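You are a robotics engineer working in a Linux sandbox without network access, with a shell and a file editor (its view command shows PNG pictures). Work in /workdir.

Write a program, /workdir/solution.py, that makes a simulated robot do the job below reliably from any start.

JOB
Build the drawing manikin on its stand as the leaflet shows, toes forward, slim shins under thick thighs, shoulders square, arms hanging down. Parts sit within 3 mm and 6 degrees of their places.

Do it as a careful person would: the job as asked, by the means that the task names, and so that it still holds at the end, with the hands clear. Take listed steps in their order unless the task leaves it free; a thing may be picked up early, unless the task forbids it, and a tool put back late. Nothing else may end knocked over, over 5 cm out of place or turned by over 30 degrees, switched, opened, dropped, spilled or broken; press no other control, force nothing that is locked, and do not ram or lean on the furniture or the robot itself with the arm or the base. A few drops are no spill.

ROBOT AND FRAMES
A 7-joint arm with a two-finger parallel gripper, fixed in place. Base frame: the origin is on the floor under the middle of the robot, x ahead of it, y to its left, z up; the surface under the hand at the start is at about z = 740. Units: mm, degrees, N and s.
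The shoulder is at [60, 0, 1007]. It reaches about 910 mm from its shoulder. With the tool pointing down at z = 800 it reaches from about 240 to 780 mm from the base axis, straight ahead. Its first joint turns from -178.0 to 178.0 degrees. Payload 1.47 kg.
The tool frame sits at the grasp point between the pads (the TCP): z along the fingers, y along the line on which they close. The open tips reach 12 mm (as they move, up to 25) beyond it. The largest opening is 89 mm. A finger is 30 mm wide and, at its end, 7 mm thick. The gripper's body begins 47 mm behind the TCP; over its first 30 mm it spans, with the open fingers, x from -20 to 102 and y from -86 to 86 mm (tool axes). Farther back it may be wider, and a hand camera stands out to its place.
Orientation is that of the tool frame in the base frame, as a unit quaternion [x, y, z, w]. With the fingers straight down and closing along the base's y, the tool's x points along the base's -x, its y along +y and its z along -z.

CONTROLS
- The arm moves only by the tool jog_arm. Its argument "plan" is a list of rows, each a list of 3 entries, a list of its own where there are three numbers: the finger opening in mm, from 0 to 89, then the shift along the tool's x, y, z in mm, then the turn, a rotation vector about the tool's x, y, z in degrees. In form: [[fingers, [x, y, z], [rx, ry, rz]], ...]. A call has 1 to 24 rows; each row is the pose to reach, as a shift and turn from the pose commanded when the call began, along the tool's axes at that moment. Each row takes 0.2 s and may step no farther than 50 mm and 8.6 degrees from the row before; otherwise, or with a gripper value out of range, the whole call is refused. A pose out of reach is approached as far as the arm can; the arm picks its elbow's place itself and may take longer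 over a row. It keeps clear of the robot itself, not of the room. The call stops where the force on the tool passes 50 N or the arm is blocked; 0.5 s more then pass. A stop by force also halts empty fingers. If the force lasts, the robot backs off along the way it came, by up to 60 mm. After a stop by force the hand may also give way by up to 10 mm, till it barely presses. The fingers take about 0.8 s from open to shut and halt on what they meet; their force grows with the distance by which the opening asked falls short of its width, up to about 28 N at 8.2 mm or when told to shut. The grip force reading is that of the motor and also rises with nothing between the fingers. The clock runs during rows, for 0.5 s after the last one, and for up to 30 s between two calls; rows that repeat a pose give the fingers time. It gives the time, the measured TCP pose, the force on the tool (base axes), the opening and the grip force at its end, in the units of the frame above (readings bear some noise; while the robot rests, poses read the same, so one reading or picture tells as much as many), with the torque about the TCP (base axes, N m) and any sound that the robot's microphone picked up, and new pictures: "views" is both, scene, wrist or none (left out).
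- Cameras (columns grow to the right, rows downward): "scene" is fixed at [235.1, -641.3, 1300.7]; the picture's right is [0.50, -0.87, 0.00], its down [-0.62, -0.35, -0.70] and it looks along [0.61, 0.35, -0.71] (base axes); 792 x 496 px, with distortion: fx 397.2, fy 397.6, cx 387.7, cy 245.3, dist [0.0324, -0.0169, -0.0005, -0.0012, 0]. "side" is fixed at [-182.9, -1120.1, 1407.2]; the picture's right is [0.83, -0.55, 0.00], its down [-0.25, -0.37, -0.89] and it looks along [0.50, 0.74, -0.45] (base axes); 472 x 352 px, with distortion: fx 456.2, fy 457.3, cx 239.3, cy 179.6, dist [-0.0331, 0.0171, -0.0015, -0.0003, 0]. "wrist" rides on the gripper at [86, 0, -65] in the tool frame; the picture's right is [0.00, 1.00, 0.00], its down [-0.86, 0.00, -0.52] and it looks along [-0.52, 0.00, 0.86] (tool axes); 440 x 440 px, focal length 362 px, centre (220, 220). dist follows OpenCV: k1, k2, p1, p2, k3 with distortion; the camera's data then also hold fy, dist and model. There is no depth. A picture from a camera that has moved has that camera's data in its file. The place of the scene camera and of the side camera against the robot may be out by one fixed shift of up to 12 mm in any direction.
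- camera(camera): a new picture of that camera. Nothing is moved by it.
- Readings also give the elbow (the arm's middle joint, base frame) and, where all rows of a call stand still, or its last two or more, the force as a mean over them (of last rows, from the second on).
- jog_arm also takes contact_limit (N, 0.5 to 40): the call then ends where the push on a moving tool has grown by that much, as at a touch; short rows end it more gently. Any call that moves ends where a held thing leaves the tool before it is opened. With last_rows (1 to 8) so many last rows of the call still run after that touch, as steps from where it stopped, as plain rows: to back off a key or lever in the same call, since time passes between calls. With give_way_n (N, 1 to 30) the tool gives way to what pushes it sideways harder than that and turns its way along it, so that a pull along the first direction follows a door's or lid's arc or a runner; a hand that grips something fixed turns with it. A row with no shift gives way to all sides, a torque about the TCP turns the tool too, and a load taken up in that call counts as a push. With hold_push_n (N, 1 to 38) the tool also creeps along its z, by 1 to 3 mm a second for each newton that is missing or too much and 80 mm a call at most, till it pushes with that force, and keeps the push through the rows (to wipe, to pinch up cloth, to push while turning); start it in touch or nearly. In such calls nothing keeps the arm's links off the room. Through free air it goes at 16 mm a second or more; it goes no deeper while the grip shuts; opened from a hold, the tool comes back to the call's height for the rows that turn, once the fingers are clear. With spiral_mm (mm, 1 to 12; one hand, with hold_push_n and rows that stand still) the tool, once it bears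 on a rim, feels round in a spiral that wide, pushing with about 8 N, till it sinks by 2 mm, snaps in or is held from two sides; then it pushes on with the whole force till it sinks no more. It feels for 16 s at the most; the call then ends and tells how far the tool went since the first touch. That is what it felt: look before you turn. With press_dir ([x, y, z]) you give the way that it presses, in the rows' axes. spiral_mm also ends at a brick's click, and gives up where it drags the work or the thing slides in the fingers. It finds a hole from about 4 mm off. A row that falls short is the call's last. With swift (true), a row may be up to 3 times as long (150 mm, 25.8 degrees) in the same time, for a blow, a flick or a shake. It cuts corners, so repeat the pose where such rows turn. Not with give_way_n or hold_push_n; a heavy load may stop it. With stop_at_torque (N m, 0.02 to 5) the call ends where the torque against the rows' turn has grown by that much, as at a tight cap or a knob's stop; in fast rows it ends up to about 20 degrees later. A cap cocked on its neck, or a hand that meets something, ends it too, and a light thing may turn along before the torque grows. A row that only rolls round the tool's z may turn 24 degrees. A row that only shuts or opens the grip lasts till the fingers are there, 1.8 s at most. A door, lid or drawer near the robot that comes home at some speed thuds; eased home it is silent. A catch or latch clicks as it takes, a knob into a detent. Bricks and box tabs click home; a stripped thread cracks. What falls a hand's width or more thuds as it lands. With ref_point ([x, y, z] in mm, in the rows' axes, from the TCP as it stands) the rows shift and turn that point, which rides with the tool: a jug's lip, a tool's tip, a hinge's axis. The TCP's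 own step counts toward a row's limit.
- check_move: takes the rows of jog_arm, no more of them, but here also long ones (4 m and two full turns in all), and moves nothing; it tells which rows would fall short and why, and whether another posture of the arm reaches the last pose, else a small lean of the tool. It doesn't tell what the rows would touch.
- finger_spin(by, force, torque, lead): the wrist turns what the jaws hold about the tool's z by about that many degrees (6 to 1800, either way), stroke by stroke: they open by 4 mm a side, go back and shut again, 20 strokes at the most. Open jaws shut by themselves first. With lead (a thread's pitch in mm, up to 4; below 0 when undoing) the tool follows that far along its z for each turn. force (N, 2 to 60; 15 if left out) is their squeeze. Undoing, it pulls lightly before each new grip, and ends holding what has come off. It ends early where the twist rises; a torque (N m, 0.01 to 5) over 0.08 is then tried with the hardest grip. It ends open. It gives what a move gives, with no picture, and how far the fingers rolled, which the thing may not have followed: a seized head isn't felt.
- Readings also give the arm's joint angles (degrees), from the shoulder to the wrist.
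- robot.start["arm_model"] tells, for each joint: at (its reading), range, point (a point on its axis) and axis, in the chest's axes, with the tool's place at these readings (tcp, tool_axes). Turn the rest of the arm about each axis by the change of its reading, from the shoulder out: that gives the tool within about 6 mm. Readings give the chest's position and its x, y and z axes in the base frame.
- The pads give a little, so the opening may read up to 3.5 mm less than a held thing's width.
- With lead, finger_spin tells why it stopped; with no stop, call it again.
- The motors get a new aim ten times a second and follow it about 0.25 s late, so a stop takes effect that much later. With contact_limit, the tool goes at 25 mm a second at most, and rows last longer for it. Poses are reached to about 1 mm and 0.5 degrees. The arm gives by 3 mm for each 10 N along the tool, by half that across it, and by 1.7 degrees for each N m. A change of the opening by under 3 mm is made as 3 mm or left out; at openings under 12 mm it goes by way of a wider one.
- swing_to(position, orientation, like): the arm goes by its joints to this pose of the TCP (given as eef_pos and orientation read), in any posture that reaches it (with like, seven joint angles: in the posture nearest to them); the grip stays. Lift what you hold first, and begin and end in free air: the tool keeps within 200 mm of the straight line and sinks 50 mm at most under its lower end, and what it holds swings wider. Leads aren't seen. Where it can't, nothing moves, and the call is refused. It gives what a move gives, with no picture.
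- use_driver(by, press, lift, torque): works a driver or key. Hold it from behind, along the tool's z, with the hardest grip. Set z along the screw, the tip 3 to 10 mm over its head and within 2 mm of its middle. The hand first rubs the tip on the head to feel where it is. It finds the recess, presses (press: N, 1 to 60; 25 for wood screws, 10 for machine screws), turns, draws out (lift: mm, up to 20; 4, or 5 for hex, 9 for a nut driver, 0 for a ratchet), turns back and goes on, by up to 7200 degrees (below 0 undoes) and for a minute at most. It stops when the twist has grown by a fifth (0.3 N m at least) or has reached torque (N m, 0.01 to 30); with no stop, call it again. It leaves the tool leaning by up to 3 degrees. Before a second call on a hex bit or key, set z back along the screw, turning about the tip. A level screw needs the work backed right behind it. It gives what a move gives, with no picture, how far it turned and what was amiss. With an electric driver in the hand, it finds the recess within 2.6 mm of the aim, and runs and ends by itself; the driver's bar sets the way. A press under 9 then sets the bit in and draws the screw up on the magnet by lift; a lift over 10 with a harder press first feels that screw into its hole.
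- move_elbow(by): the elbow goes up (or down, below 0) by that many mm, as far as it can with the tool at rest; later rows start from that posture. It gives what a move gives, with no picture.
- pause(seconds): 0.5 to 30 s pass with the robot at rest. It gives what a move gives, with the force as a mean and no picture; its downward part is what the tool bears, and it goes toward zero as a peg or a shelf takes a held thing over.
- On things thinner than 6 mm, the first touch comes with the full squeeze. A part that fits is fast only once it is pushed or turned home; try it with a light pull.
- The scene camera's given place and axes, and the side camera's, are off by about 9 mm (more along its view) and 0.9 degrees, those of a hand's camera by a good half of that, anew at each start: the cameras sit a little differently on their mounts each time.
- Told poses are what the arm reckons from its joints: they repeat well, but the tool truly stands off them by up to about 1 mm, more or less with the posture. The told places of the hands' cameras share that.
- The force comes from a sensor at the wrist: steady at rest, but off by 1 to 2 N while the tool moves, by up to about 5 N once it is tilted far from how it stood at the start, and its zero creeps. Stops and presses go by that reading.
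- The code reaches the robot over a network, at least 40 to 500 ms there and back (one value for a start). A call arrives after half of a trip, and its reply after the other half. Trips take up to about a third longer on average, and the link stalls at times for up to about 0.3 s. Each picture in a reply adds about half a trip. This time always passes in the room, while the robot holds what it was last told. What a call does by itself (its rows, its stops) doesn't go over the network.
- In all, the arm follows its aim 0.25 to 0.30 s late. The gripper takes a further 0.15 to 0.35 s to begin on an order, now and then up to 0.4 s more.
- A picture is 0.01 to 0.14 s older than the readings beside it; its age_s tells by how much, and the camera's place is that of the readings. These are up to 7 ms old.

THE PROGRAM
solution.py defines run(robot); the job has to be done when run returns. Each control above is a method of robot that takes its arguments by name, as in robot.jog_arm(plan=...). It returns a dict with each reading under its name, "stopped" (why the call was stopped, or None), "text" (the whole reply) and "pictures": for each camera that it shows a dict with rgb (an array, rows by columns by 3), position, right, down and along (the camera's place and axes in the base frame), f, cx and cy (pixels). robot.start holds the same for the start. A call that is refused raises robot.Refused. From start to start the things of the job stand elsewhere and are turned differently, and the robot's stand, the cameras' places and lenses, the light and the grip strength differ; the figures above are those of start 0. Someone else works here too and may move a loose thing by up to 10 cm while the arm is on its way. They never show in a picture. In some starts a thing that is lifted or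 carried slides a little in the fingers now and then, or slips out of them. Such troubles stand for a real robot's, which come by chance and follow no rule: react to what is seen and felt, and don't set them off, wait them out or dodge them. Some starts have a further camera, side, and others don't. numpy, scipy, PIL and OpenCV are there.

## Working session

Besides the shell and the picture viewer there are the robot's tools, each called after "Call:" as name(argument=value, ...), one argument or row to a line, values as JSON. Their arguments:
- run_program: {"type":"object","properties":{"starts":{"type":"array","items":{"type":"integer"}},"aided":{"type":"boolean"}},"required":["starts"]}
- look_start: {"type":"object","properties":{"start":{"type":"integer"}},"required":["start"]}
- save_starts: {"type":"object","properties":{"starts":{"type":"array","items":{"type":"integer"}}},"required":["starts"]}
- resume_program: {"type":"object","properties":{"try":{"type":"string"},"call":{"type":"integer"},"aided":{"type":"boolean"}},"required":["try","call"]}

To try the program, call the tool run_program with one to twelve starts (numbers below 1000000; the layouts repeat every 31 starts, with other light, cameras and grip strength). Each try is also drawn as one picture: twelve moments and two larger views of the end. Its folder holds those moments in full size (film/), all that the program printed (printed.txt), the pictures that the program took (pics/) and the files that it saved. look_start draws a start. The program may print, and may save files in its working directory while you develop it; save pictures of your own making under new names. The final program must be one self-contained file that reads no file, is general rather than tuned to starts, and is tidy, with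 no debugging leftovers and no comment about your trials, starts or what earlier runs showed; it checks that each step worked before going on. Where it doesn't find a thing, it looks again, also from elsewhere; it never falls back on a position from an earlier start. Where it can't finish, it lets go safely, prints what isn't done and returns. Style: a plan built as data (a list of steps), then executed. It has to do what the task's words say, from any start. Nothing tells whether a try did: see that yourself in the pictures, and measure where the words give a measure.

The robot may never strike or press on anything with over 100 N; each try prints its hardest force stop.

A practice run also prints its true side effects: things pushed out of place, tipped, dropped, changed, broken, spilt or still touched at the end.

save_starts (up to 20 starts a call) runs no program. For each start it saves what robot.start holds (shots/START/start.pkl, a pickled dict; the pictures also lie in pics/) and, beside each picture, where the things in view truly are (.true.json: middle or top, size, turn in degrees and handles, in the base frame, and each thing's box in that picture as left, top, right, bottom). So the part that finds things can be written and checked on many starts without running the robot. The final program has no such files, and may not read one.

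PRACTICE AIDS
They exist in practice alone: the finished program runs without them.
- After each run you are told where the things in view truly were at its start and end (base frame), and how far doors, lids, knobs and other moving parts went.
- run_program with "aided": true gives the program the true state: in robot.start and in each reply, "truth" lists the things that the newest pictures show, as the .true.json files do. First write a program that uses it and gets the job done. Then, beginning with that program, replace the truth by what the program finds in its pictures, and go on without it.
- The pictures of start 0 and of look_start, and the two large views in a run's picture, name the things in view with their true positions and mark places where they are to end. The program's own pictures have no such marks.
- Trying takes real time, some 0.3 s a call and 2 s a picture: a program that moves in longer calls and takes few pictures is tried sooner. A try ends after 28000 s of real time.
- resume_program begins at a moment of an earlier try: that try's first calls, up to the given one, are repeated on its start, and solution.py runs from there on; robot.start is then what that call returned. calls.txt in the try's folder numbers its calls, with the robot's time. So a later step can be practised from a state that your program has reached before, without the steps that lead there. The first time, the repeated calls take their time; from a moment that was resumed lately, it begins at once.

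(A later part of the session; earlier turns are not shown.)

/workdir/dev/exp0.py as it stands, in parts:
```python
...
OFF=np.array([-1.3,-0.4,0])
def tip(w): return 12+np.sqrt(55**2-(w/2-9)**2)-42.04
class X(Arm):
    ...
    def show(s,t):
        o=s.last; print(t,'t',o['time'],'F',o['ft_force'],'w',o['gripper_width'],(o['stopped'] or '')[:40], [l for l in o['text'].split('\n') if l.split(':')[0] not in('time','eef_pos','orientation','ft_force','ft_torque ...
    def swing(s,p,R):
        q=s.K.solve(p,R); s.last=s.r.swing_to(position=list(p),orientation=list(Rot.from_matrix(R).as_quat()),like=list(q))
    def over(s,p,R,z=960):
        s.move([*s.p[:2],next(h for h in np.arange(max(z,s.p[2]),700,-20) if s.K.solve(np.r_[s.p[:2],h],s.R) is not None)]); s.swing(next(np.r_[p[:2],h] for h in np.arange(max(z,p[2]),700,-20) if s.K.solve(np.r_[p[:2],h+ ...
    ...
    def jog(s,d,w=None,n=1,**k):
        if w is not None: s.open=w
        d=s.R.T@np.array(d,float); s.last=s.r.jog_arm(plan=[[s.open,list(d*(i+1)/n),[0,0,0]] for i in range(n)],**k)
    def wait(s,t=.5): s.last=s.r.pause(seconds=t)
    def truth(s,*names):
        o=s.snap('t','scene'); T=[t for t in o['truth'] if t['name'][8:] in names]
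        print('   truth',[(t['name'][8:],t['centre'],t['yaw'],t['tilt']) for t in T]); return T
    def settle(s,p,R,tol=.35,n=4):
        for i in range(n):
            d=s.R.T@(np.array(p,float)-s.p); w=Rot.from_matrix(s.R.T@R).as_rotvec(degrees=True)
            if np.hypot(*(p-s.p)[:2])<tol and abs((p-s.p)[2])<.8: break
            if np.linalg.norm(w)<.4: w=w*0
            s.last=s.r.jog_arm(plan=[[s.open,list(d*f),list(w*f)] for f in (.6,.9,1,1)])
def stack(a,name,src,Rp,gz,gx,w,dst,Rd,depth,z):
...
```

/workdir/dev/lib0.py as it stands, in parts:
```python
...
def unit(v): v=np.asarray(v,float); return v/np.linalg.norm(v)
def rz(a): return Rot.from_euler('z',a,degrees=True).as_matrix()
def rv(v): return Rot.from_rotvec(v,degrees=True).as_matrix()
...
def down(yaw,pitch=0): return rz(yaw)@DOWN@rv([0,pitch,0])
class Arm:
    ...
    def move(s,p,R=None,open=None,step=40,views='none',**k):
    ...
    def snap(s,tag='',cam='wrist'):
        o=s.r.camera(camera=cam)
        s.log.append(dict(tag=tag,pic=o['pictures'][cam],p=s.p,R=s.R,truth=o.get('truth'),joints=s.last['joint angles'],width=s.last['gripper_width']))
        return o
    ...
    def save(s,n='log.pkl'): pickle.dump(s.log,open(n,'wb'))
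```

View /workdir/start0/pics/000_scene.png

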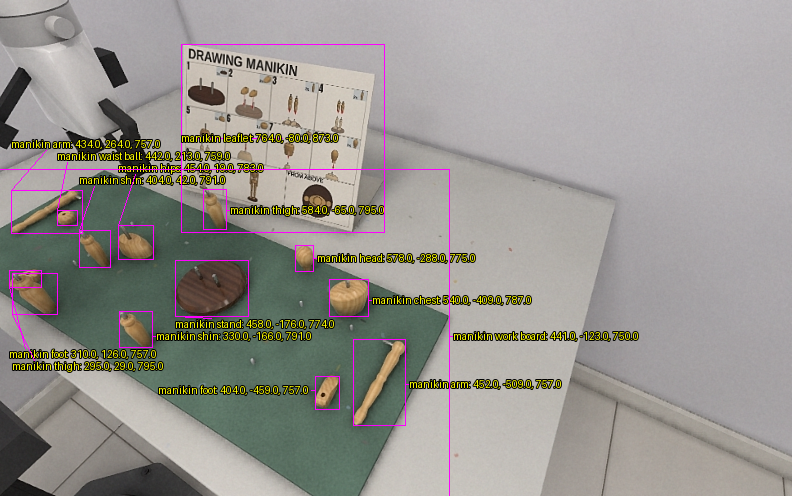

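```bash
cd /workdir; cat runs/010_start0/calls.txt | tail -45; ls runs/010_start0/pics | tail -30; tail -40 runs/010_start0/printed.txt
```

```text
161 232.8 s jog_arm
162 234.4 s jog_arm
163 236.4 s jog_arm
164 238.4 s jog_arm
165 238.6 s camera
166 240.8 s jog_arm
167 242.3 s swing_to
168 243.7 s jog_arm
169 243.9 s camera
170 245.7 s jog_arm
171 247.3 s jog_arm
172 249.7 s jog_arm
173 253.3 s jog_arm
174 253.6 s camera
175 253.9 s camera
176 255.7 s jog_arm
177 257.3 s jog_arm
178 257.5 s camera
179 257.8 s camera
180 258.2 s camera
181 259.5 s jog_arm
182 262.4 s swing_to
183 265.8 s jog_arm
184 266.0 s camera
185 267.6 s jog_arm
186 269.2 s jog_arm
187 270.8 s jog_arm
188 272.0 s jog_arm
189 272.2 s camera
190 274.5 s jog_arm
191 277.4 s swing_to
192 278.7 s jog_arm
193 278.9 s camera
194 281.4 s jog_arm
195 283.6 s jog_arm
196 301.0 s jog_arm
197 302.4 s jog_arm
198 302.7 s camera
199 303.0 s camera
200 304.6 s jog_arm
201 306.2 s jog_arm
202 306.4 s camera
203 306.8 s camera
204 307.2 s camera
205 308.9 s jog_arm
190_wrist.json
190_wrist.png
194_wrist.json
194_wrist.png
200_wrist.json
200_wrist.png
201_scene.json
201_scene.png
204_wrist.json
204_wrist.png
205_scene.json
205_scene.png
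206_scene.json
206_scene.png
210_wrist.json
210_wrist.png
216_wrist.json
216_wrist.png
220_wrist.json
220_wrist.png
226_wrist.json
226_wrist.png
227_scene.json
227_scene.png
230_wrist.json
230_wrist.png
231_scene.json
231_scene.png
232_scene.json
232_scene.png
   truth [('stand', [457.0, -174.0, 774.0], 94.0, 0), ('shin', [456.0, -154.0, 827.0], 132.0, 0), ('shin', [459.0, -194.0, 827.0], 16.0, 0)]
grip t 168.3 F [0.1, -0.3, 0.6] w 28.1  
touch [-0.03 -0.14  2.  ] -> [ 0.17 -0.34 -6.1 ] t 179.6 F [0.4, -0.2, 0.0] w 28.1  
seat [  0.27  -0.44 -15.1 ] t 182.8 F [0.1, -0.6, 1.9] w 28.1  
   truth [('stand', [457.0, -174.0, 774.0], 94.0, 0), ('thigh', [455.0, -154.0, 901.0], -89.0, 2), ('thigh', [584.0, -65.0, 795.0], -3.0, 0)]
   truth [('stand', [457.0, -174.0, 774.0], 94.0, 0), ('thigh', [456.0, -154.0, 901.0], -89.0, 0), ('thigh', [584.0, -65.0, 795.0], -3.0, 0)]
grip t 199.6 F [0.4, -0.5, 0.5] w 28.9  
touch [0.34 0.76 2.5 ] -> [-0.06  0.16 -5.5 ] t 212.2 F [0.3, -0.4, 0.0] w 28.9  
seat [  0.34  -0.24 -14.1 ] t 215.6 F [0.2, -0.1, 1.1] w 28.9 stopped in row 12: the force on the tool 
   truth [('stand', [457.0, -174.0, 774.0], 94.0, 0), ('thigh', [456.0, -154.0, 901.0], -89.0, 0), ('thigh', [458.0, -195.0, 901.0], -9.0, 2)]
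   truth [('stand', [457.0, -174.0, 774.0], 94.0, 0), ('thigh', [456.0, -154.0, 901.0], -89.0, 0), ('thigh', [459.0, -194.0, 901.0], -9.0, 0)]
grip t 236.4 F [0.1, -0.2, 0.5] w 39.2  
touch [ 0.4 -0.6  2.7] -> [ 0.7 -0.6 -5.5] t 249.7 F [0.4, 0.1, -0.1] w 39.2  
seat [  0.8  -1.1 -13.9] t 253.3 F [0.2, -0.1, 0.6] w 39.2 stopped in row 12: the force on the tool 
   truth [('stand', [457.0, -174.0, 774.0], 94.0, 0), ('hips', [456.0, -175.0, 967.0], -86.0, 0)]
   truth [('stand', [457.0, -174.0, 774.0], 94.0, 0), ('hips', [457.0, -174.0, 967.0], -86.0, 0)]
grip t 270.8 F [0.2, -0.6, 0.8] w 30.8  
touch [0.03 0.1  2.5 ] -> [ 0.43 -0.2  -0.3 ] t 283.6 F [0.3, -0.3, 1.1] w 30.8 stopped in row 7: the force on the tool  
spiral [ 1.23 -2.2  -0.1 ] t 301.0 F [0.3, 0.0, 4.5] w 30.8  ['the tool went since the first touch: [0.6, -1.8, 0.1]']
seat [ 0.73 -2.6  -0.1 ] t 302.4 F [0.3, -0.3, 0.7] w 30.8 stopped in row 3: the force on the tool  
   truth [('stand', [457.0, -174.0, 774.0], 94.0, 0), ('waist ball', [456.0, -176.0, 1011.0], 161.0, 0)]
   truth [('stand', [457.0, -174.0, 774.0], 94.0, 0), ('waist ball', [407.0, -269.0, 764.0], 34.0, 48)]
Traceback (most recent call last):
  File "solution.py", line 121, in run
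    stack(a,'chest',B(540,-409),down(141),28,0,40,S(0,252),down(94),14,1130)
    ~~~~~^^^^^^^^^^^^^^^^^^^^^^^^^^^^^^^^^^^^^^^^^^^^^^^^^^^^^^^^^^^^^^^^^^^
  File "solution.py", line 96, in stack
    a.open=w+14; a.over(g+[0,0,60],Rp,z); a.snap(name+' pre'); a.move(g+[0,0,3],Rp,step=20); a.settle(g,Rp); pass
                 ~~~~~~^^^^^^^^^^^^^^^^^
  File "solution.py", line 77, in over
    s.move([*s.p[:2],max(z,s.p[2])]); s.swing(np.r_[p[:2],max(z,p[2])],R); s.move(p,R,step=30)
                                      ~~~~~~~^^^^^^^^^^^^^^^^^^^^^^^^^^^^
  File "solution.py", line 75, in swing
    q=s.K.solve(p,R); s.last=s.r.swing_to(position=list(p),orientation=list(Rot.from_matrix(R).as_quat()),like=list(q))
                                                                                                               ~~~~^^^
TypeError: 'NoneType' object is not iterable
```

```bash
cd /workdir; ls runs/003_start4/pics runs/005_start0/pics pics | head -80; cat runs/005_start0/printed.txt | head -30
```

```text
pics:

runs/003_start4/pics:
000_scene.json
000_scene.png
000_side.json
000_side.png
000_wrist.json
000_wrist.png

runs/005_start0/pics:
000_scene.json
000_scene.png
000_side.json
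000_side.png
000_wrist.json
000_wrist.png
002_wrist.json
002_wrist.png
004_wrist.json
004_wrist.png
007_wrist.json
007_wrist.png
009_wrist.json
009_wrist.png
011_wrist.json
011_wrist.png
016_wrist.json
016_wrist.png
019_wrist.json
019_wrist.png
021_wrist.json
021_wrist.png
022_wrist.json
022_wrist.png
/workdir/runs/005_start0 True 2
{'name': 'manikin stand', 'centre': [458.0, -176.0, 774.0], 'size': [114.0, 114.0, 50.0], 'yaw': 94.0, 'tilt': 0, 'foot_top_z': [749.0, 799.0]}
leaf [ 579. -109. 1034.] [578.6, -109.6, 1033.9] None [-38.3, -6.4, 22.4, 120.3, 18.5, 44.3, 143.6]
leaf [ 706. -188. 1023.] [707.0, -188.5, 1023.7] None [-35.1, 23.9, 19.4, 85.8, 5.5, 49.6, 148.5]
leaf [ 671.    9. 1023.] [671.0, 9.2, 1022.4] None [-20.5, 9.0, 21.6, 106.8, 1.1, 39.8, 169.3]
leaf [632.   2. 923.] [631.6, 2.3, 923.0] None [-26.1, 9.2, 25.9, 124.1, 1.9, 22.9, 167.4]
leaf [ 667. -195.  923.] [667.8, -194.5, 922.6] None [-40.4, 22.7, 22.3, 104.9, 8.1, 32.8, 142.8]
17.220067501068115
time: 11.0
eef_pos: [667.8, -194.5, 922.6]
orientation: [-0.085, 0.973, 0.02, 0.215]
ft_force: [0.1, -0.9, -0.3]
ft_torque: [0.14, 0.0, 0.08]
gripper_width: 88.8
finger_force: 0.1
joint angles: [-40.4, 22.7, 22.3, 104.9, 8.1, 32.8, 142.8]
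elbow: [193.1, -87.1, 1259.0]
joints allow a turn about the tool's z of: [40.0, -360.0]
chest position: [-0.0, 0.1, 1007.2]
chest axes: [[1.0, 0.0, 0.0], [0.0, 1.0, 0.0], [0.0, 0.0, 1.0]]
{'stopped': None, 'text': 'would fall short: row 1 (row 1: the arm is stretched; short by 328.0 mm and 0.0 degrees; no clear posture reaches the last pose from here)', 'would fall short': 'row 1 (row 1: the arm is stretched; short by 328.0 mm and 0.0 degrees; no clear posture reaches the last pose from here)', 'truth': [{'name': 'manikin stand', 'centre': [458.0, -176.0, 774.0], 'size': [114.0, 114.0, 50.0], 'yaw': 94.0, 'tilt': 0, 'foot_top_z': [749.0, 799.0]}, {'name': 'manikin foot', 'centre': [310.0, 126.0, 757.0], 'size': [21.0, 48.0, 16.0], 'yaw': -130.0, 'tilt': 0, 'foot_top_z': [749.0, 765.0]}, {'name': 'manikin shin', 'centre': [404.0, 42.0, 791.0], 'size': [22.0, 22.0, 84.0], 'yaw': 139.0, 'tilt': 0, 'foot_top_z': [749.0, 833.0]}, {'name': 'manikin thigh', 'centre': [295.0, 29.0, 795.0], 'size': [28.0, 28.0, 92.0], 'yaw': -84.0, 'tilt': 0, 'foot_top_z': [749.0, 841.0]}, {'name': 'manikin foot', 'centre': [404.0, -459.0, 757.0], 'size': [21.0, 48.0, 16.0], 'yaw': 100.0, 'tilt': 0, 'foot_top_z': [749.0, 765.0]}, {'name': 'manikin shin', 'centre': [330.0, -166.0, 791.0], 'size': [22.0, 22.0, 84.0], 'yaw': 21.0, 'tilt': 0, 'foot_top_z': [749.0, 833.0]}, {'name': 'manikin thigh', 'centre': [584.0, -65.0, 795.0], 'size': [28.0, 28.0, 92.0], 'yaw': -3.0, 'tilt': 0, 'foot_top_z': [749.0, 841.0]}, {'name': 'manikin hips', 'centre': [454.0, 19.0, 783.0], 'size': [68.0, 40.0, 68.0], 'yaw': -85.0, 'tilt': 0, 'foot_top_z': [749.0, 817.0]}, {'name': 'manikin waist ball', 'centre': [442.0, 213.0, 759.0], 'size': [30.0, 30.0, 20.0], 'yaw': 168.0, 'tilt': 0, 'foot_top_z': [749.0, 769.0]}, {'name':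 'manikin chest', 'centre': [540.0, -409.0, 787.0], 'size': [61.0, 40.0, 76.0], 'yaw': 141.0, 'tilt': 0, 'foot_top_z': [749.0, 825.0]}, {'name': 'manikin head', 'centre': [578.0, -288.0, 775.0], 'size': [32.0, 32.0, 53.0], 'yaw': -145.0, 'tilt': 0, 'foot_top_z': [749.0, 802.0]}, {'name': 'manikin arm', 'centre': [434.0, 264.0, 757.0], 'size': [37.0, 20.0, 137.0], 'yaw': 91.0, 'tilt': 88, 'foot_top_z': [745.0, 770.0]}, {'name': 'manikin arm', 'centre': [452.0, -509.0, 757.0], 'size': [37.0, 20.0, 137.0], 'yaw': -89.0, 'tilt': 88, 'foot_top_z': [745.0, 770.0]}, {'name': 'manikin work board', 'centre': [441.0, -123.0, 750.0], 'size': [880.0, 320.0, 20.0], 'yaw': -89.0, 'tilt': 0, 'foot_top_z': [740.0, 760.0]}, {'name': 'manikin leaflet', 'centre': [764.0, -80.0, 873.0], 'size': [420.0, 193.0, 265.0], 'yaw': -80.0, 'tilt': 0, 'foot_top_z': [740.0, 1005.0]}], 'pictures': {}}
stand [ 425. -176.  906.] [425.4, -176.1, 904.8] None [-40.8, -7.9, 14.7, 136.2, 2.8, 51.4, 151.9]
stand [ 442. -204.  906.] [441.1, -204.7, 906.7] None [-38.2, -2.8, 9.9, 130.5, 0.5, 52.3, 91.6]
stand [ 442. -148.  906.] [441.5, -147.6, 905.5] None [-113.0, -59.5, 75.3, 130.4, 57.4, 80.3, 175.5]
time: 23.0
eef_pos: [441.5, -147.6, 905.5]
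orientation: [0.501, 0.865, -0.004, 0.001]
ft_force: [0.1, -0.3, -0.4]
ft_torque: [0.04, 0.01, 0.01]
gripper_width: 88.8
```

```bash
cd /workdir; python3 -c "
import cv2,numpy as np
a=[cv2.imread(f'runs/005_start0/pics/{i:03d}_wrist.png')[::-1,::-1] for i in (2,4,7,9,11,16)]
im=np.vstack([np.hstack(a[:3]),np.hstack(a[3:])]); cv2.imwrite('/tmp/a.png',cv2.resize(im,None,fx=1.4,fy=1.4,interpolation=cv2.INTER_CUBIC))"
```

```text
(no output)
```

View /tmp/a.png

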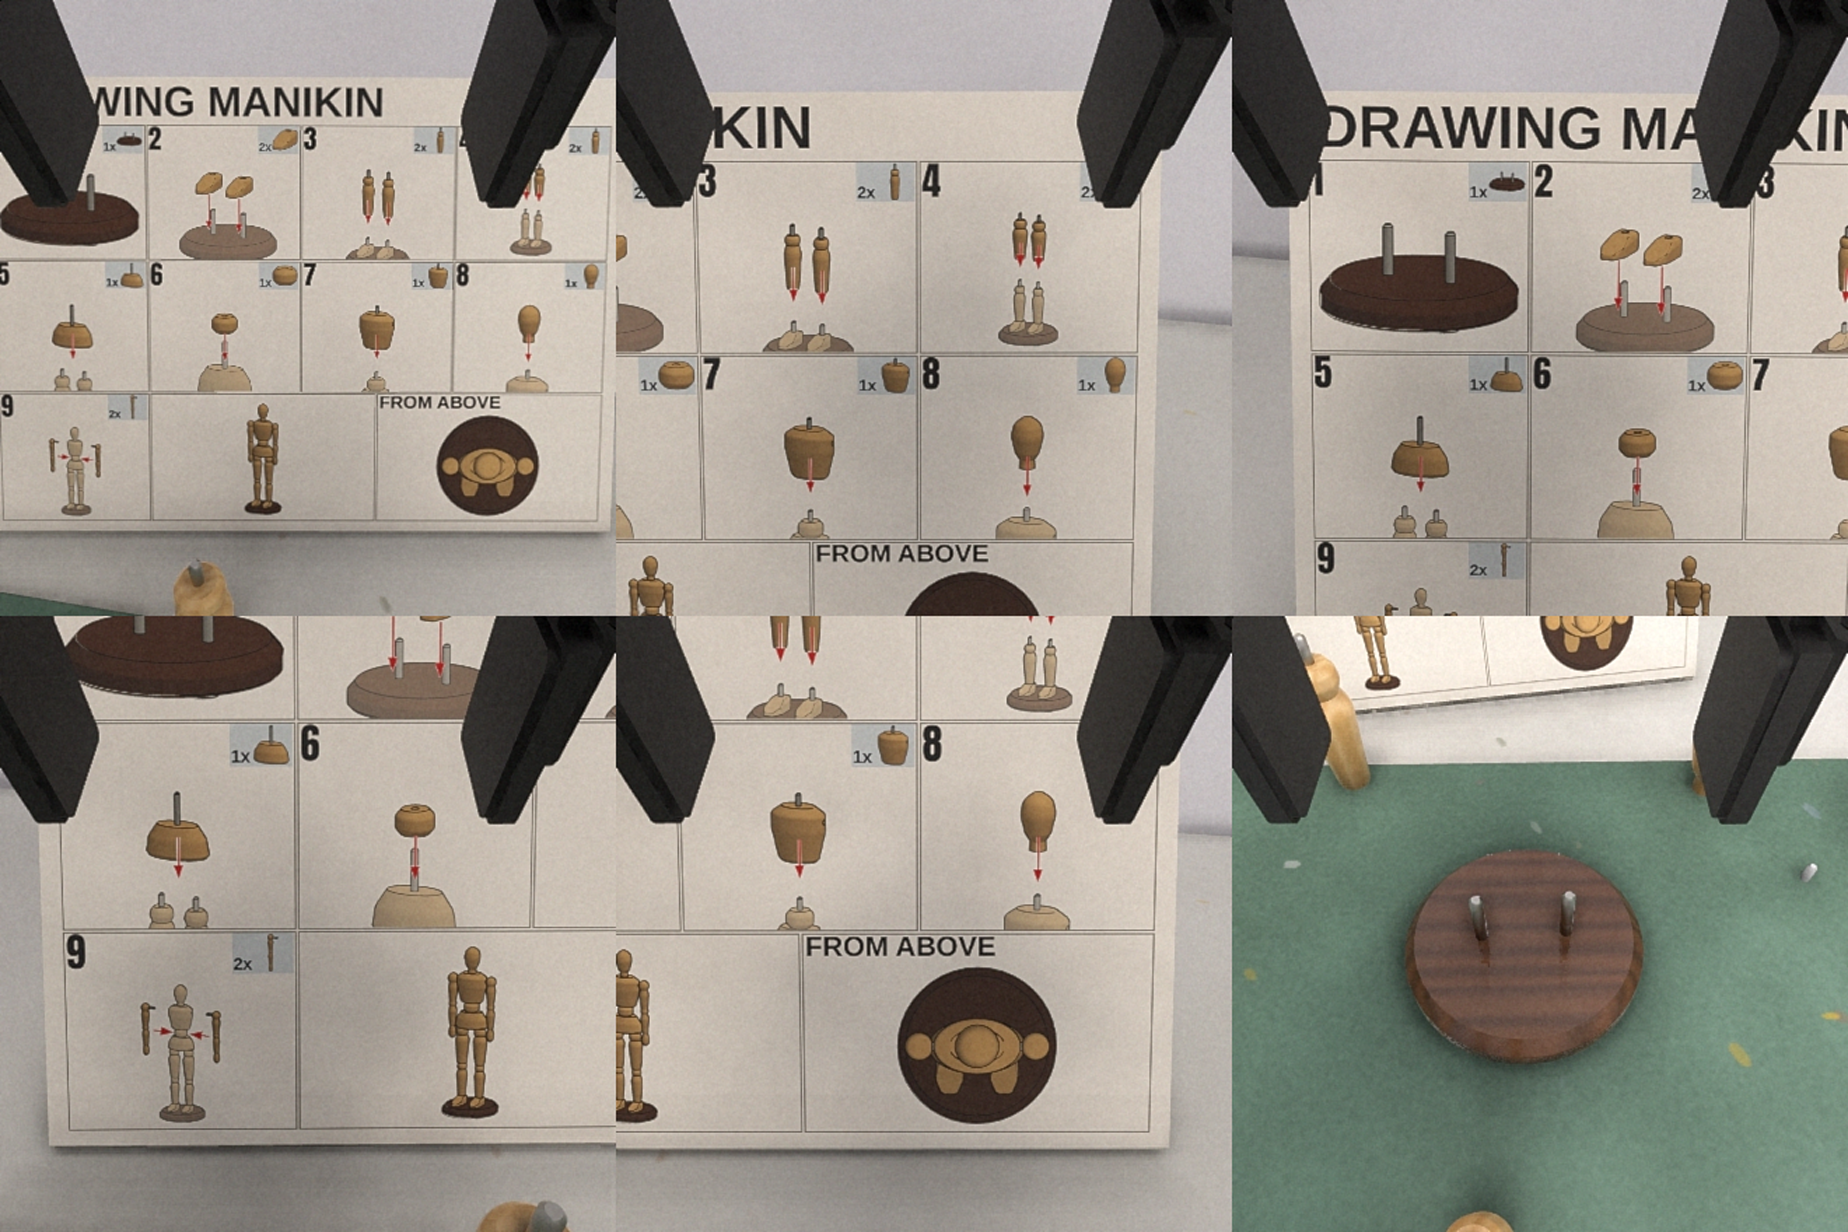

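```bash
cd /workdir; python3 - <<'E'
import pickle,numpy as np
np.set_printoptions(precision=2,suppress=True)
F=pickle.load(open('dev/fit0.pkl','rb')); seen=set()
for pic,n,(c,R),dv in F['views']:
    k=(n,tuple(c.round(1)))
    if k in seen: continue
    seen.add(k); print(n,c,R[:,0],R[:,2])
print(F['mount'])
E
cat dev/lib0.py dev/kin0.py dev/exp0.py > solution.py; cat >> solution.py <<'E'
def run(robot):
    a=X(robot)
    def S(x,z):
        t=[t for t in a.snap('s','scene')['truth'] if 'stand' in t['name']]
        t=t[0] if t else a.st; a.st=t
        return np.r_[t['centre'][:2],749+z]+OFF+rz(t['yaw'])@[x,0,0]
    B=lambda x,y:np.array([x,y,749.])+OFF
    a.open=50
    try:
        stack(a,'waist ball',B(442,213),down(100),3,0,30,S(0,252),down(94),34,1090)
        stack(a,'chest',B(540,-409),down(141),28,0,40,S(0,252),down(94),14,1130)
        stack(a,'head',B(578,-288),down(100),25,0,32,S(0,314),down(94),14,1160)
    finally: a.save()
E
```

```text
stand [ 456.29 -176.28  752.26] [-0.07  1.   -0.  ] [0. 0. 1.]
foot [307.48 125.93 748.95] [-0.64 -0.76  0.  ] [0. 0. 1.]
foot [ 403.18 -459.85  749.13] [-0.16  0.99 -0.  ] [0. 0. 1.]
shin [ 328.64 -166.62  748.86] [ 0.93  0.36 -0.  ] [0. 0. 1.]
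thigh [582.9  -65.36 749.35] [ 1.   -0.06  0.  ] [-0.  0.  1.]
hips [452.49  18.9  750.85] [ 0.09 -1.    0.  ] [-0.  0.  1.]
waist ball [440.07 212.8  748.64] [-0.98  0.21  0.  ] [ 0. -0.  1.]
chest [ 538.78 -409.42  751.05] [-0.78  0.63 -0.  ] [-0.  0.  1.]
head [ 576.93 -288.54  749.35] [-0.82 -0.57 -0.  ] [-0.  0.  1.]
arm [ 383.38 -519.71  755.44] [ 0.02 -1.   -0.  ] [1.   0.02 0.03]
[-5.63 -1.05 -3.38 -0.74 -0.32  0.15 -0.  ]
```

Call:
resume_program(
  try="010_start0",
  call=179,
  aided=true,
)

```text
start 0: the program ran to its end; ended at 365 s after 76 calls; force stops 0; side effects: none; picture: runs/012_start0/film.png
truly, at the start (base frame, mm): manikin stand middle [458.0, -176.0, 774.0], turned 94.0 degrees; manikin foot middle [310.0, 126.0, 757.0], turned -130.0 degrees; manikin shin middle [404.0, 42.0, 791.0], turned 139.0 degrees; manikin thigh middle [295.0, 29.0, 795.0], turned -84.0 degrees; manikin foot middle [404.0, -459.0, 757.0], turned 100.0 degrees; manikin shin middle [330.0, -166.0, 791.0], turned 21.0 degrees; manikin thigh middle [584.0, -65.0, 795.0], turned -3.0 degrees; manikin hips middle [454.0, 19.0, 783.0], turned -85.0 degrees; manikin waist ball middle [442.0, 213.0, 759.0], turned 168.0 degrees; manikin chest middle [540.0, -409.0, 787.0], turned 141.0 degrees; manikin head middle [578.0, -288.0, 775.0], turned -145.0 degrees; manikin arm middle [434.0, 264.0, 757.0], turned 91.0 degrees; manikin arm middle [452.0, -509.0, 757.0], turned -89.0 degrees; manikin work board middle [441.0, -123.0, 750.0], turned -89.0 degrees; manikin leaflet middle [764.0, -80.0, 873.0], turned -80.0 degrees
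truly, at the end (base frame, mm): manikin stand middle [457.0, -174.0, 774.0], turned 94.0 degrees; manikin foot middle [471.0, -193.0, 777.0], turned 93.0 degrees; manikin shin middle [456.0, -154.0, 827.0], turned 132.0 degrees; manikin thigh middle [456.0, -154.0, 901.0], turned -89.0 degrees; manikin foot middle [468.0, -154.0, 777.0], turned 93.0 degrees; manikin shin middle [459.0, -194.0, 827.0], turned 16.0 degrees; manikin thigh middle [459.0, -194.0, 901.0], turned -9.0 degrees; manikin hips middle [457.0, -174.0, 967.0], turned -86.0 degrees; manikin waist ball middle [457.0, -174.0, 977.0], turned 162.0 degrees; manikin chest middle [457.0, -175.0, 1025.0], turned 94.0 degrees; manikin head middle [457.0, -174.0, 1075.0], turned -150.0 degrees; manikin arm middle [434.0, 261.0, 755.0], turned 91.0 degrees; manikin arm middle [452.0, -507.0, 755.0], turned -89.0 degrees; manikin work board middle [441.0, -123.0, 750.0], turned -89.0 degrees
grip t 275.6 F [0.1, -0.3, 0.2] w 30.8  
touch [-0.14 -0.55  2.4 ] -> [-0.14 -0.25 -5.2 ] t 288.6 F [0.1, -0.1, 0.1] w 30.8  
seat [  0.56  -0.55 -34.4 ] t 291.8 F [-0.1, -0.2, 2.7] w 30.8  
   truth [('stand', [457.0, -174.0, 774.0], 94.0, 0), ('waist ball', [456.0, -174.0, 977.0], 162.0, 0)]
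   truth [('stand', [457.0, -174.0, 774.0], 94.0, 0), ('waist ball', [457.0, -174.0, 977.0], 162.0, 0)]
grip t 309.0 F [0.3, -0.5, 0.4] w 39.7  
touch [-0.35 -0.32  2.5 ] -> [-0.35 -0.52 -5.5 ] t 320.6 F [0.4, -0.1, -0.6] w 39.7  
seat [ -0.15  -0.32 -14.2 ] t 323.7 F [0.2, 0.0, 2.3] w 39.7  
   truth [('stand', [457.0, -174.0, 774.0], 94.0, 0), ('chest', [455.0, -175.0, 1025.0], 94.0, 1)]
   truth [('stand', [457.0, -174.0, 774.0], 94.0, 0), ('chest', [457.0, -175.0, 1025.0], 94.0, 0)]
grip t 345.6 F [0.4, -0.1, 0.6] w 32.1  
touch [0.44 0.13 2.2 ] -> [ 0.54  0.33 -5.8 ] t 356.9 F [0.3, 0.0, 0.0] w 32.1  
seat [  0.84  -0.17 -14.2 ] t 360.1 F [0.0, 0.0, 3.3] w 32.1  
   truth [('stand', [457.0, -174.0, 774.0], 94.0, 0), ('head', [457.0, -175.0, 1075.0], -150.0, 1)]
   truth [('stand', [457.0, -174.0, 774.0], 94.0, 0), ('head', [457.0, -174.0, 1075.0], -150.0, 0)]
```

```bash
cd /workdir; tail -3 runs/012_start0/calls.txt; cat dev/lib0.py dev/kin0.py dev/exp0.py > solution.py; cat >> solution.py <<'E'
def run(robot):
    a=X(robot); a.open=40
    try:
        ax=unit([1,.023,.03]); yaw=181.3
        g=np.array([383.4,-517.4,755.4])+ax*73
        Rp=down(yaw); tp=tip(16); G=np.r_[g[:2],752.5+tp]
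        a.open=30; a.over(G+[0,0,60],Rp,1130); a.snap('pre'); a.move(G+[0,0,3],Rp,step=20); a.settle(G,Rp); a.snap('pre2')
        rel=Rp.T@(a.p-g); print(rel)
        a.jog([0,0,0],0); a.show('grip'); a.snap('gripped'); a.jog([0,0,120],n=5); a.snap('held'); a.truth('arm')
        Ra=np.array([rv(-15*ax)@[.023,-1,0],[0,0,0],ax]).T; Ra[:,0]=unit(Ra[:,0]-ax*(ax@Ra[:,0])); Ra[:,1]=np.cross(Ra[:,2],Ra[:,0]); print(Ra)
        C=np.array([457.2,-174.4,749])+OFF; e=rz(94)@[-1,0,0]
        Rg=np.array([e,np.cross([0,0,1],e),[0,0,1]]).T
        Rd=Rg@Ra.T@Rp
        P=C+e*42.4+[0,0,285.5-127+73]+Rd@rel
        print(Rd,P)
        a.swing(P+e*160,Rd); print(a.last['joint angles']); a.snap('o160')
        for d in (100,60,40,25,19):
            a.move(P+e*d,Rd,step=20); a.settle(P+e*d,Rd); a.snap(f'o{d}'); print(d,a.p-P-e*d)
        a.truth('arm','chest'); a.snap('side','side')
    finally: a.save()
E
```

```text
253 363.8 s jog_arm
254 364.1 s camera
255 364.4 s camera
```

Call:
resume_program(
  try="012_start0",
  call=255,
  aided=true,
)

```text
start 0: the program ran to its end; ended at 412 s after 38 calls; force stops 0; side effects: manikin arm is still touched; picture: runs/013_start0/film.png
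truly, at the start (base frame, mm): manikin stand middle [458.0, -176.0, 774.0], turned 94.0 degrees; manikin foot middle [310.0, 126.0, 757.0], turned -130.0 degrees; manikin shin middle [404.0, 42.0, 791.0], turned 139.0 degrees; manikin thigh middle [295.0, 29.0, 795.0], turned -84.0 degrees; manikin foot middle [404.0, -459.0, 757.0], turned 100.0 degrees; manikin shin middle [330.0, -166.0, 791.0], turned 21.0 degrees; manikin thigh middle [584.0, -65.0, 795.0], turned -3.0 degrees; manikin hips middle [454.0, 19.0, 783.0], turned -85.0 degrees; manikin waist ball middle [442.0, 213.0, 759.0], turned 168.0 degrees; manikin chest middle [540.0, -409.0, 787.0], turned 141.0 degrees; manikin head middle [578.0, -288.0, 775.0], turned -145.0 degrees; manikin arm middle [434.0, 264.0, 757.0], turned 91.0 degrees; manikin arm middle [452.0, -509.0, 757.0], turned -89.0 degrees; manikin work board middle [441.0, -123.0, 750.0], turned -89.0 degrees; manikin leaflet middle [764.0, -80.0, 873.0], turned -80.0 degrees
truly, at the end (base frame, mm): manikin stand middle [457.0, -174.0, 774.0], turned 94.0 degrees; manikin foot middle [471.0, -193.0, 777.0], turned 93.0 degrees; manikin shin middle [456.0, -154.0, 827.0], turned 132.0 degrees; manikin thigh middle [456.0, -154.0, 901.0], turned -89.0 degrees; manikin foot middle [468.0, -154.0, 777.0], turned 93.0 degrees; manikin shin middle [459.0, -194.0, 827.0], turned 16.0 degrees; manikin thigh middle [459.0, -194.0, 901.0], turned -9.0 degrees; manikin hips middle [457.0, -174.0, 967.0], turned -86.0 degrees; manikin waist ball middle [457.0, -174.0, 977.0], turned 162.0 degrees; manikin chest middle [457.0, -175.0, 1025.0], turned 94.0 degrees; manikin head middle [457.0, -174.0, 1075.0], turned -150.0 degrees; manikin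 arm middle [434.0, 261.0, 755.0], turned 91.0 degrees; manikin arm middle [459.0, -228.0, 976.0], turned -86.0 degrees; manikin work board middle [441.0, -123.0, 750.0], turned -89.0 degrees; manikin leaflet middle [764.0, -80.0, 873.0], turned -80.0 degrees
[ -0.14  -0.23 -20.11]
grip t 377.2 F [0.0, -0.2, 0.2] w 16.7  
   truth [('arm', [434.0, 261.0, 755.0], 91.0, 88), ('arm', [452.0, -508.0, 875.0], -89.0, 88)]
[[ 0.01  0.03  1.  ]
 [-0.97 -0.26  0.02]
 [ 0.26 -0.97  0.03]]
[[ 0.03  0.33  0.95]
 [ 0.01 -0.95  0.33]
 [ 1.   -0.   -0.03]] [ 439.77 -223.43  980.96]
[-72.1, 22.4, 1.3, 117.3, 88.6, 88.2, -139.5]
100 [-0.55 -0.01  0.54]
60 [-0.26 -0.02 -0.76]
40 [-0.06  0.33  0.14]
25 [ 0.08 -0.03  0.14]
19 [-0.3  -0.52 -0.26]
   truth [('chest', [457.0, -175.0, 1025.0], 94.0, 0), ('arm', [434.0, 261.0, 755.0], 91.0, 88), ('arm', [459.0, -228.0, 976.0], -86.0, 0)]
```

```bash
cd /workdir; cat > dev/sheet.py <<'E'
import sys,pickle,cv2,numpy as np
# sheet.py log.pkl cols scale [tags...]
L=pickle.load(open(sys.argv[1],'rb')); n=int(sys.argv[2]); s=float(sys.argv[3]); tags=sys.argv[4:]
ims=[]
for l in L:
    im=l['pic']['rgb'][...,::-1]
    if im.shape[0]!=440 or (tags and l['tag'] not in tags): continue
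    im=cv2.resize(im,None,fx=s,fy=s,interpolation=cv2.INTER_CUBIC).copy(); cv2.putText(im,str(l['tag']),(5,20),0,.7,(0,0,255),2); ims.append(im)
while len(ims)%n: ims.append(ims[0]*0)
cv2.imwrite('/tmp/a.png',np.vstack([np.hstack(ims[i:i+n]) for i in range(0,len(ims),n)]))
E
python3 dev/sheet.py runs/013_start0/log.pkl 4 1.1
```

```text
(no output)
```

View /tmp/a.png

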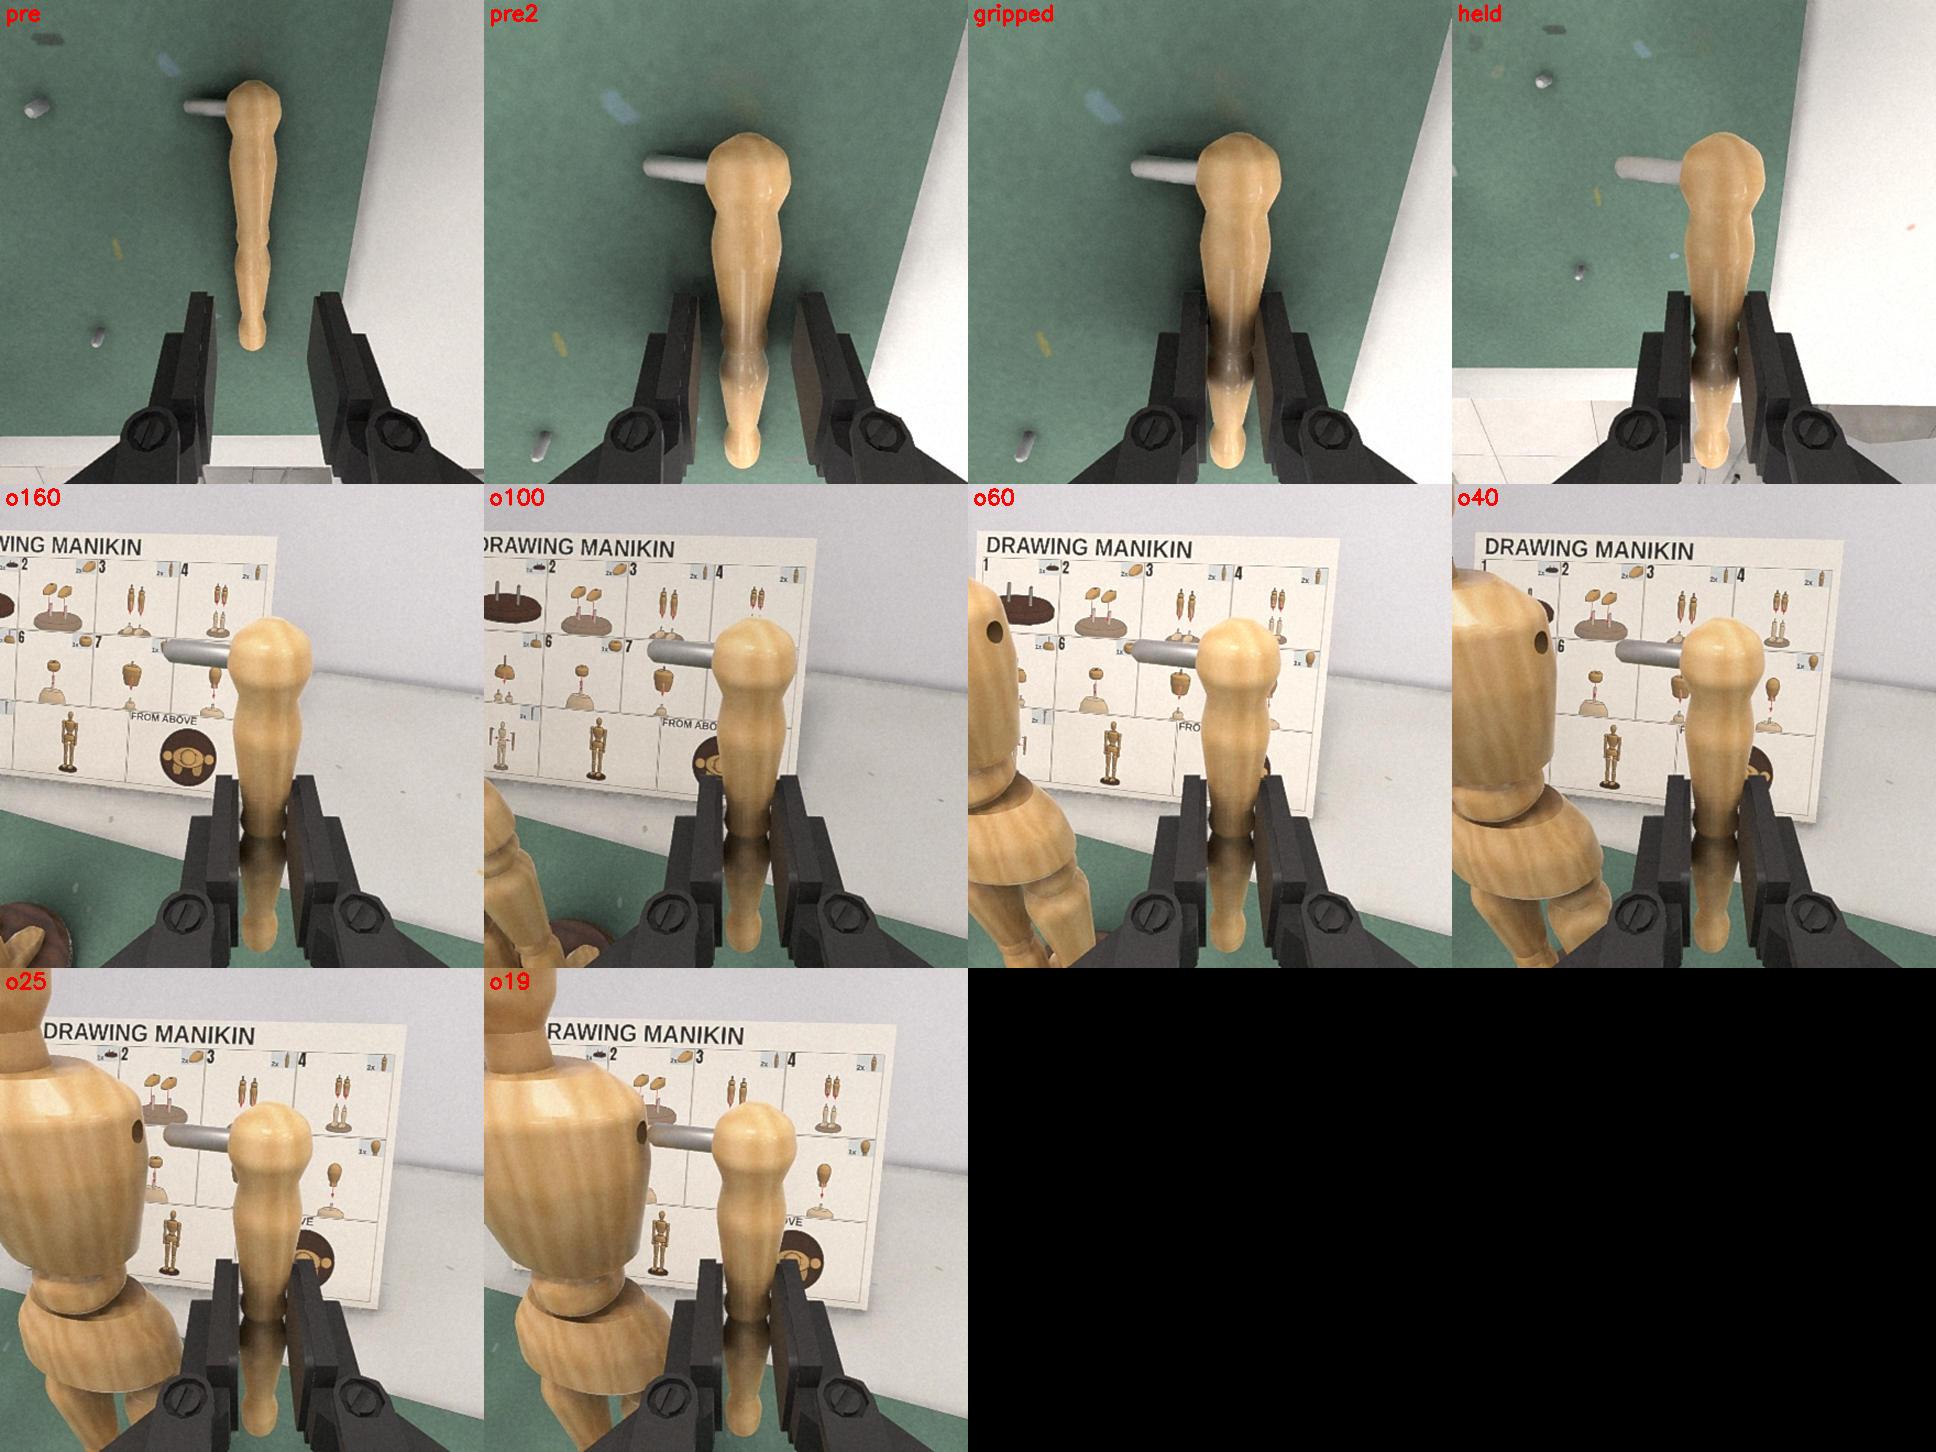

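```bash
cd /workdir; tail -1 runs/013_start0/calls.txt; cat dev/lib0.py dev/kin0.py dev/exp0.py > solution.py; cat >> solution.py <<'E'
def run(robot):
    a=X(robot); a.open=0
    a.wait(.5)
    try:
        P=np.array([439.77,-223.43,980.96]); Rd=a.R; e=rz(94)@[-1,0,0]
        for d in (14,10,6,3,0,-2):
            a.move(P+e*d,Rd,step=2); a.snap(f'i{d}'); a.show(f'{d} {a.p-P-e*d}'); a.truth('arm','chest','stand')
        a.move(P,Rd,step=2); a.snap('back');a.truth('arm','chest','stand')
        a.jog([0,0,0],22); a.show('open'); a.snap('open'); a.truth('arm','chest','stand')
        a.move(a.p-Rd[:,2]*12+e*1.5,Rd,step=3); a.snap('out'); a.truth('arm','chest','stand')
        a.move(a.p-Rd[:,2]*60,Rd,step=20); a.snap('out2'); a.truth('arm','chest','stand')
    finally: a.save()
E
```

```text
293 412.2 s camera
```

Call:
resume_program(
  try="013_start0",
  call=293,
  aided=true,
)

```text
start 0: the program ran to its end; ended at 434 s after 31 calls; force stops 0; side effects: manikin arm is still touched; picture: runs/014_start0/film.png
truly, at the start (base frame, mm): manikin stand middle [458.0, -176.0, 774.0], turned 94.0 degrees; manikin foot middle [310.0, 126.0, 757.0], turned -130.0 degrees; manikin shin middle [404.0, 42.0, 791.0], turned 139.0 degrees; manikin thigh middle [295.0, 29.0, 795.0], turned -84.0 degrees; manikin foot middle [404.0, -459.0, 757.0], turned 100.0 degrees; manikin shin middle [330.0, -166.0, 791.0], turned 21.0 degrees; manikin thigh middle [584.0, -65.0, 795.0], turned -3.0 degrees; manikin hips middle [454.0, 19.0, 783.0], turned -85.0 degrees; manikin waist ball middle [442.0, 213.0, 759.0], turned 168.0 degrees; manikin chest middle [540.0, -409.0, 787.0], turned 141.0 degrees; manikin head middle [578.0, -288.0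, 775.0], turned -145.0 degrees; manikin arm middle [434.0, 264.0, 757.0], turned 91.0 degrees; manikin arm middle [452.0, -509.0, 757.0], turned -89.0 degrees; manikin work board middle [441.0, -123.0, 750.0], turned -89.0 degrees; manikin leaflet middle [764.0, -80.0, 873.0], turned -80.0 degrees
truly, at the end (base frame, mm): manikin stand middle [457.0, -174.0, 774.0], turned 94.0 degrees; manikin foot middle [471.0, -193.0, 777.0], turned 93.0 degrees; manikin shin middle [456.0, -154.0, 827.0], turned 132.0 degrees; manikin thigh middle [456.0, -154.0, 901.0], turned -89.0 degrees; manikin foot middle [468.0, -154.0, 777.0], turned 93.0 degrees; manikin shin middle [459.0, -194.0, 827.0], turned 16.0 degrees; manikin thigh middle [459.0, -194.0, 901.0], turned -9.0 degrees; manikin hips middle [457.0, -174.0, 967.0], turned -86.0 degrees; manikin waist ball middle [457.0, -174.0, 977.0], turned 161.0 degrees; manikin chest middle [458.0, -174.0, 1025.0], turned 93.0 degrees; manikin head middle [458.0, -173.0, 1075.0], turned -151.0 degrees; manikin arm middle [434.0, 261.0, 755.0], turned 91.0 degrees; manikin arm middle [397.0, -227.0, 941.0], turned -111.0 degrees; manikin work board middle [441.0, -123.0, 750.0], turned -89.0 degrees; manikin leaflet middle [764.0, -80.0, 873.0], turned -80.0 degrees
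14 [ 0.35  0.7  -0.06] t 415.1 F [1.2, -2.5, -0.7] w 16.7  
   truth [('stand', [457.0, -174.0, 774.0], 94.0, 0), ('chest', [457.0, -173.0, 1025.0], 94.0, 1), ('arm', [434.0, 261.0, 755.0], 91.0, 88), ('arm', [459.0, -222.0, 976.0], -86.0, 0)]
10 [-0.47 -0.19 -0.26] t 417.1 F [0.8, -2.7, -0.7] w 16.7  
   truth [('stand', [457.0, -174.0, 774.0], 94.0, 0), ('chest', [457.0, -170.0, 1025.0], 94.0, 1), ('arm', [434.0, 261.0, 755.0], 91.0, 88), ('arm', [458.0, -219.0, 976.0], -86.0, 0)]
6 [ 0.21 -0.38  0.54] t 419.2 F [0.9, -2.2, -0.4] w 16.7  
   truth [('stand', [457.0, -174.0, 774.0], 94.0, 0), ('chest', [457.0, -166.0, 1025.0], 94.0, 2), ('arm', [434.0, 261.0, 755.0], 91.0, 88), ('arm', [458.0, -215.0, 976.0], -86.0, 0)]
3 [ 0.22  0.02 -0.46] t 421.2 F [1.0, -2.4, 0.1] w 16.7  
   truth [('stand', [457.0, -174.0, 774.0], 94.0, 0), ('chest', [456.0, -163.0, 1025.0], 94.0, 2), ('arm', [434.0, 261.0, 755.0], 91.0, 88), ('arm', [458.0, -212.0, 975.0], -86.0, 0)]
0 [-0.87  0.33  0.34] t 423.1 F [0.6, -2.4, -0.3] w 16.7  
   truth [('stand', [457.0, -174.0, 774.0], 94.0, 0), ('chest', [456.0, -160.0, 1026.0], 94.0, 3), ('arm', [434.0, 261.0, 755.0], 91.0, 88), ('arm', [457.0, -208.0, 976.0], -86.0, 0)]
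-2 [1.07 0.13 0.64] t 424.8 F [0.9, -2.3, -0.5] w 16.7  
   truth [('stand', [457.0, -174.0, 774.0], 94.0, 0), ('chest', [457.0, -158.0, 1026.0], 94.0, 3), ('arm', [434.0, 261.0, 755.0], 91.0, 88), ('arm', [458.0, -207.0, 976.0], -86.0, 0)]
   truth [('stand', [457.0, -174.0, 774.0], 94.0, 0), ('chest', [456.0, -160.0, 1026.0], 94.0, 2), ('arm', [434.0, 261.0, 755.0], 91.0, 88), ('arm', [457.0, -209.0, 976.0], -86.0, 0)]
open t 428.8 F [0.9, -2.4, -0.8] w 22.4  
   truth [('stand', [457.0, -174.0, 774.0], 94.0, 0), ('chest', [459.0, -167.0, 1025.0], 93.0, 1), ('arm', [434.0, 261.0, 755.0], 91.0, 88), ('arm', [457.0, -206.0, 939.0], -95.0, 6)]
   truth [('stand', [457.0, -174.0, 774.0], 94.0, 0), ('chest', [458.0, -173.0, 1025.0], 93.0, 0), ('arm', [434.0, 261.0, 755.0], 91.0, 88), ('arm', [450.0, -211.0, 939.0], -105.0, 9)]
   truth [('stand', [457.0, -174.0, 774.0], 94.0, 0), ('chest', [458.0, -174.0, 1025.0], 93.0, 0), ('arm', [434.0, 261.0, 755.0], 91.0, 88), ('arm', [397.0, -227.0, 941.0], -111.0, 14)]
```

```bash
cd /workdir; python3 dev/sheet.py runs/014_start0/log.pkl 4 1.1
```

```text
(no output)
```

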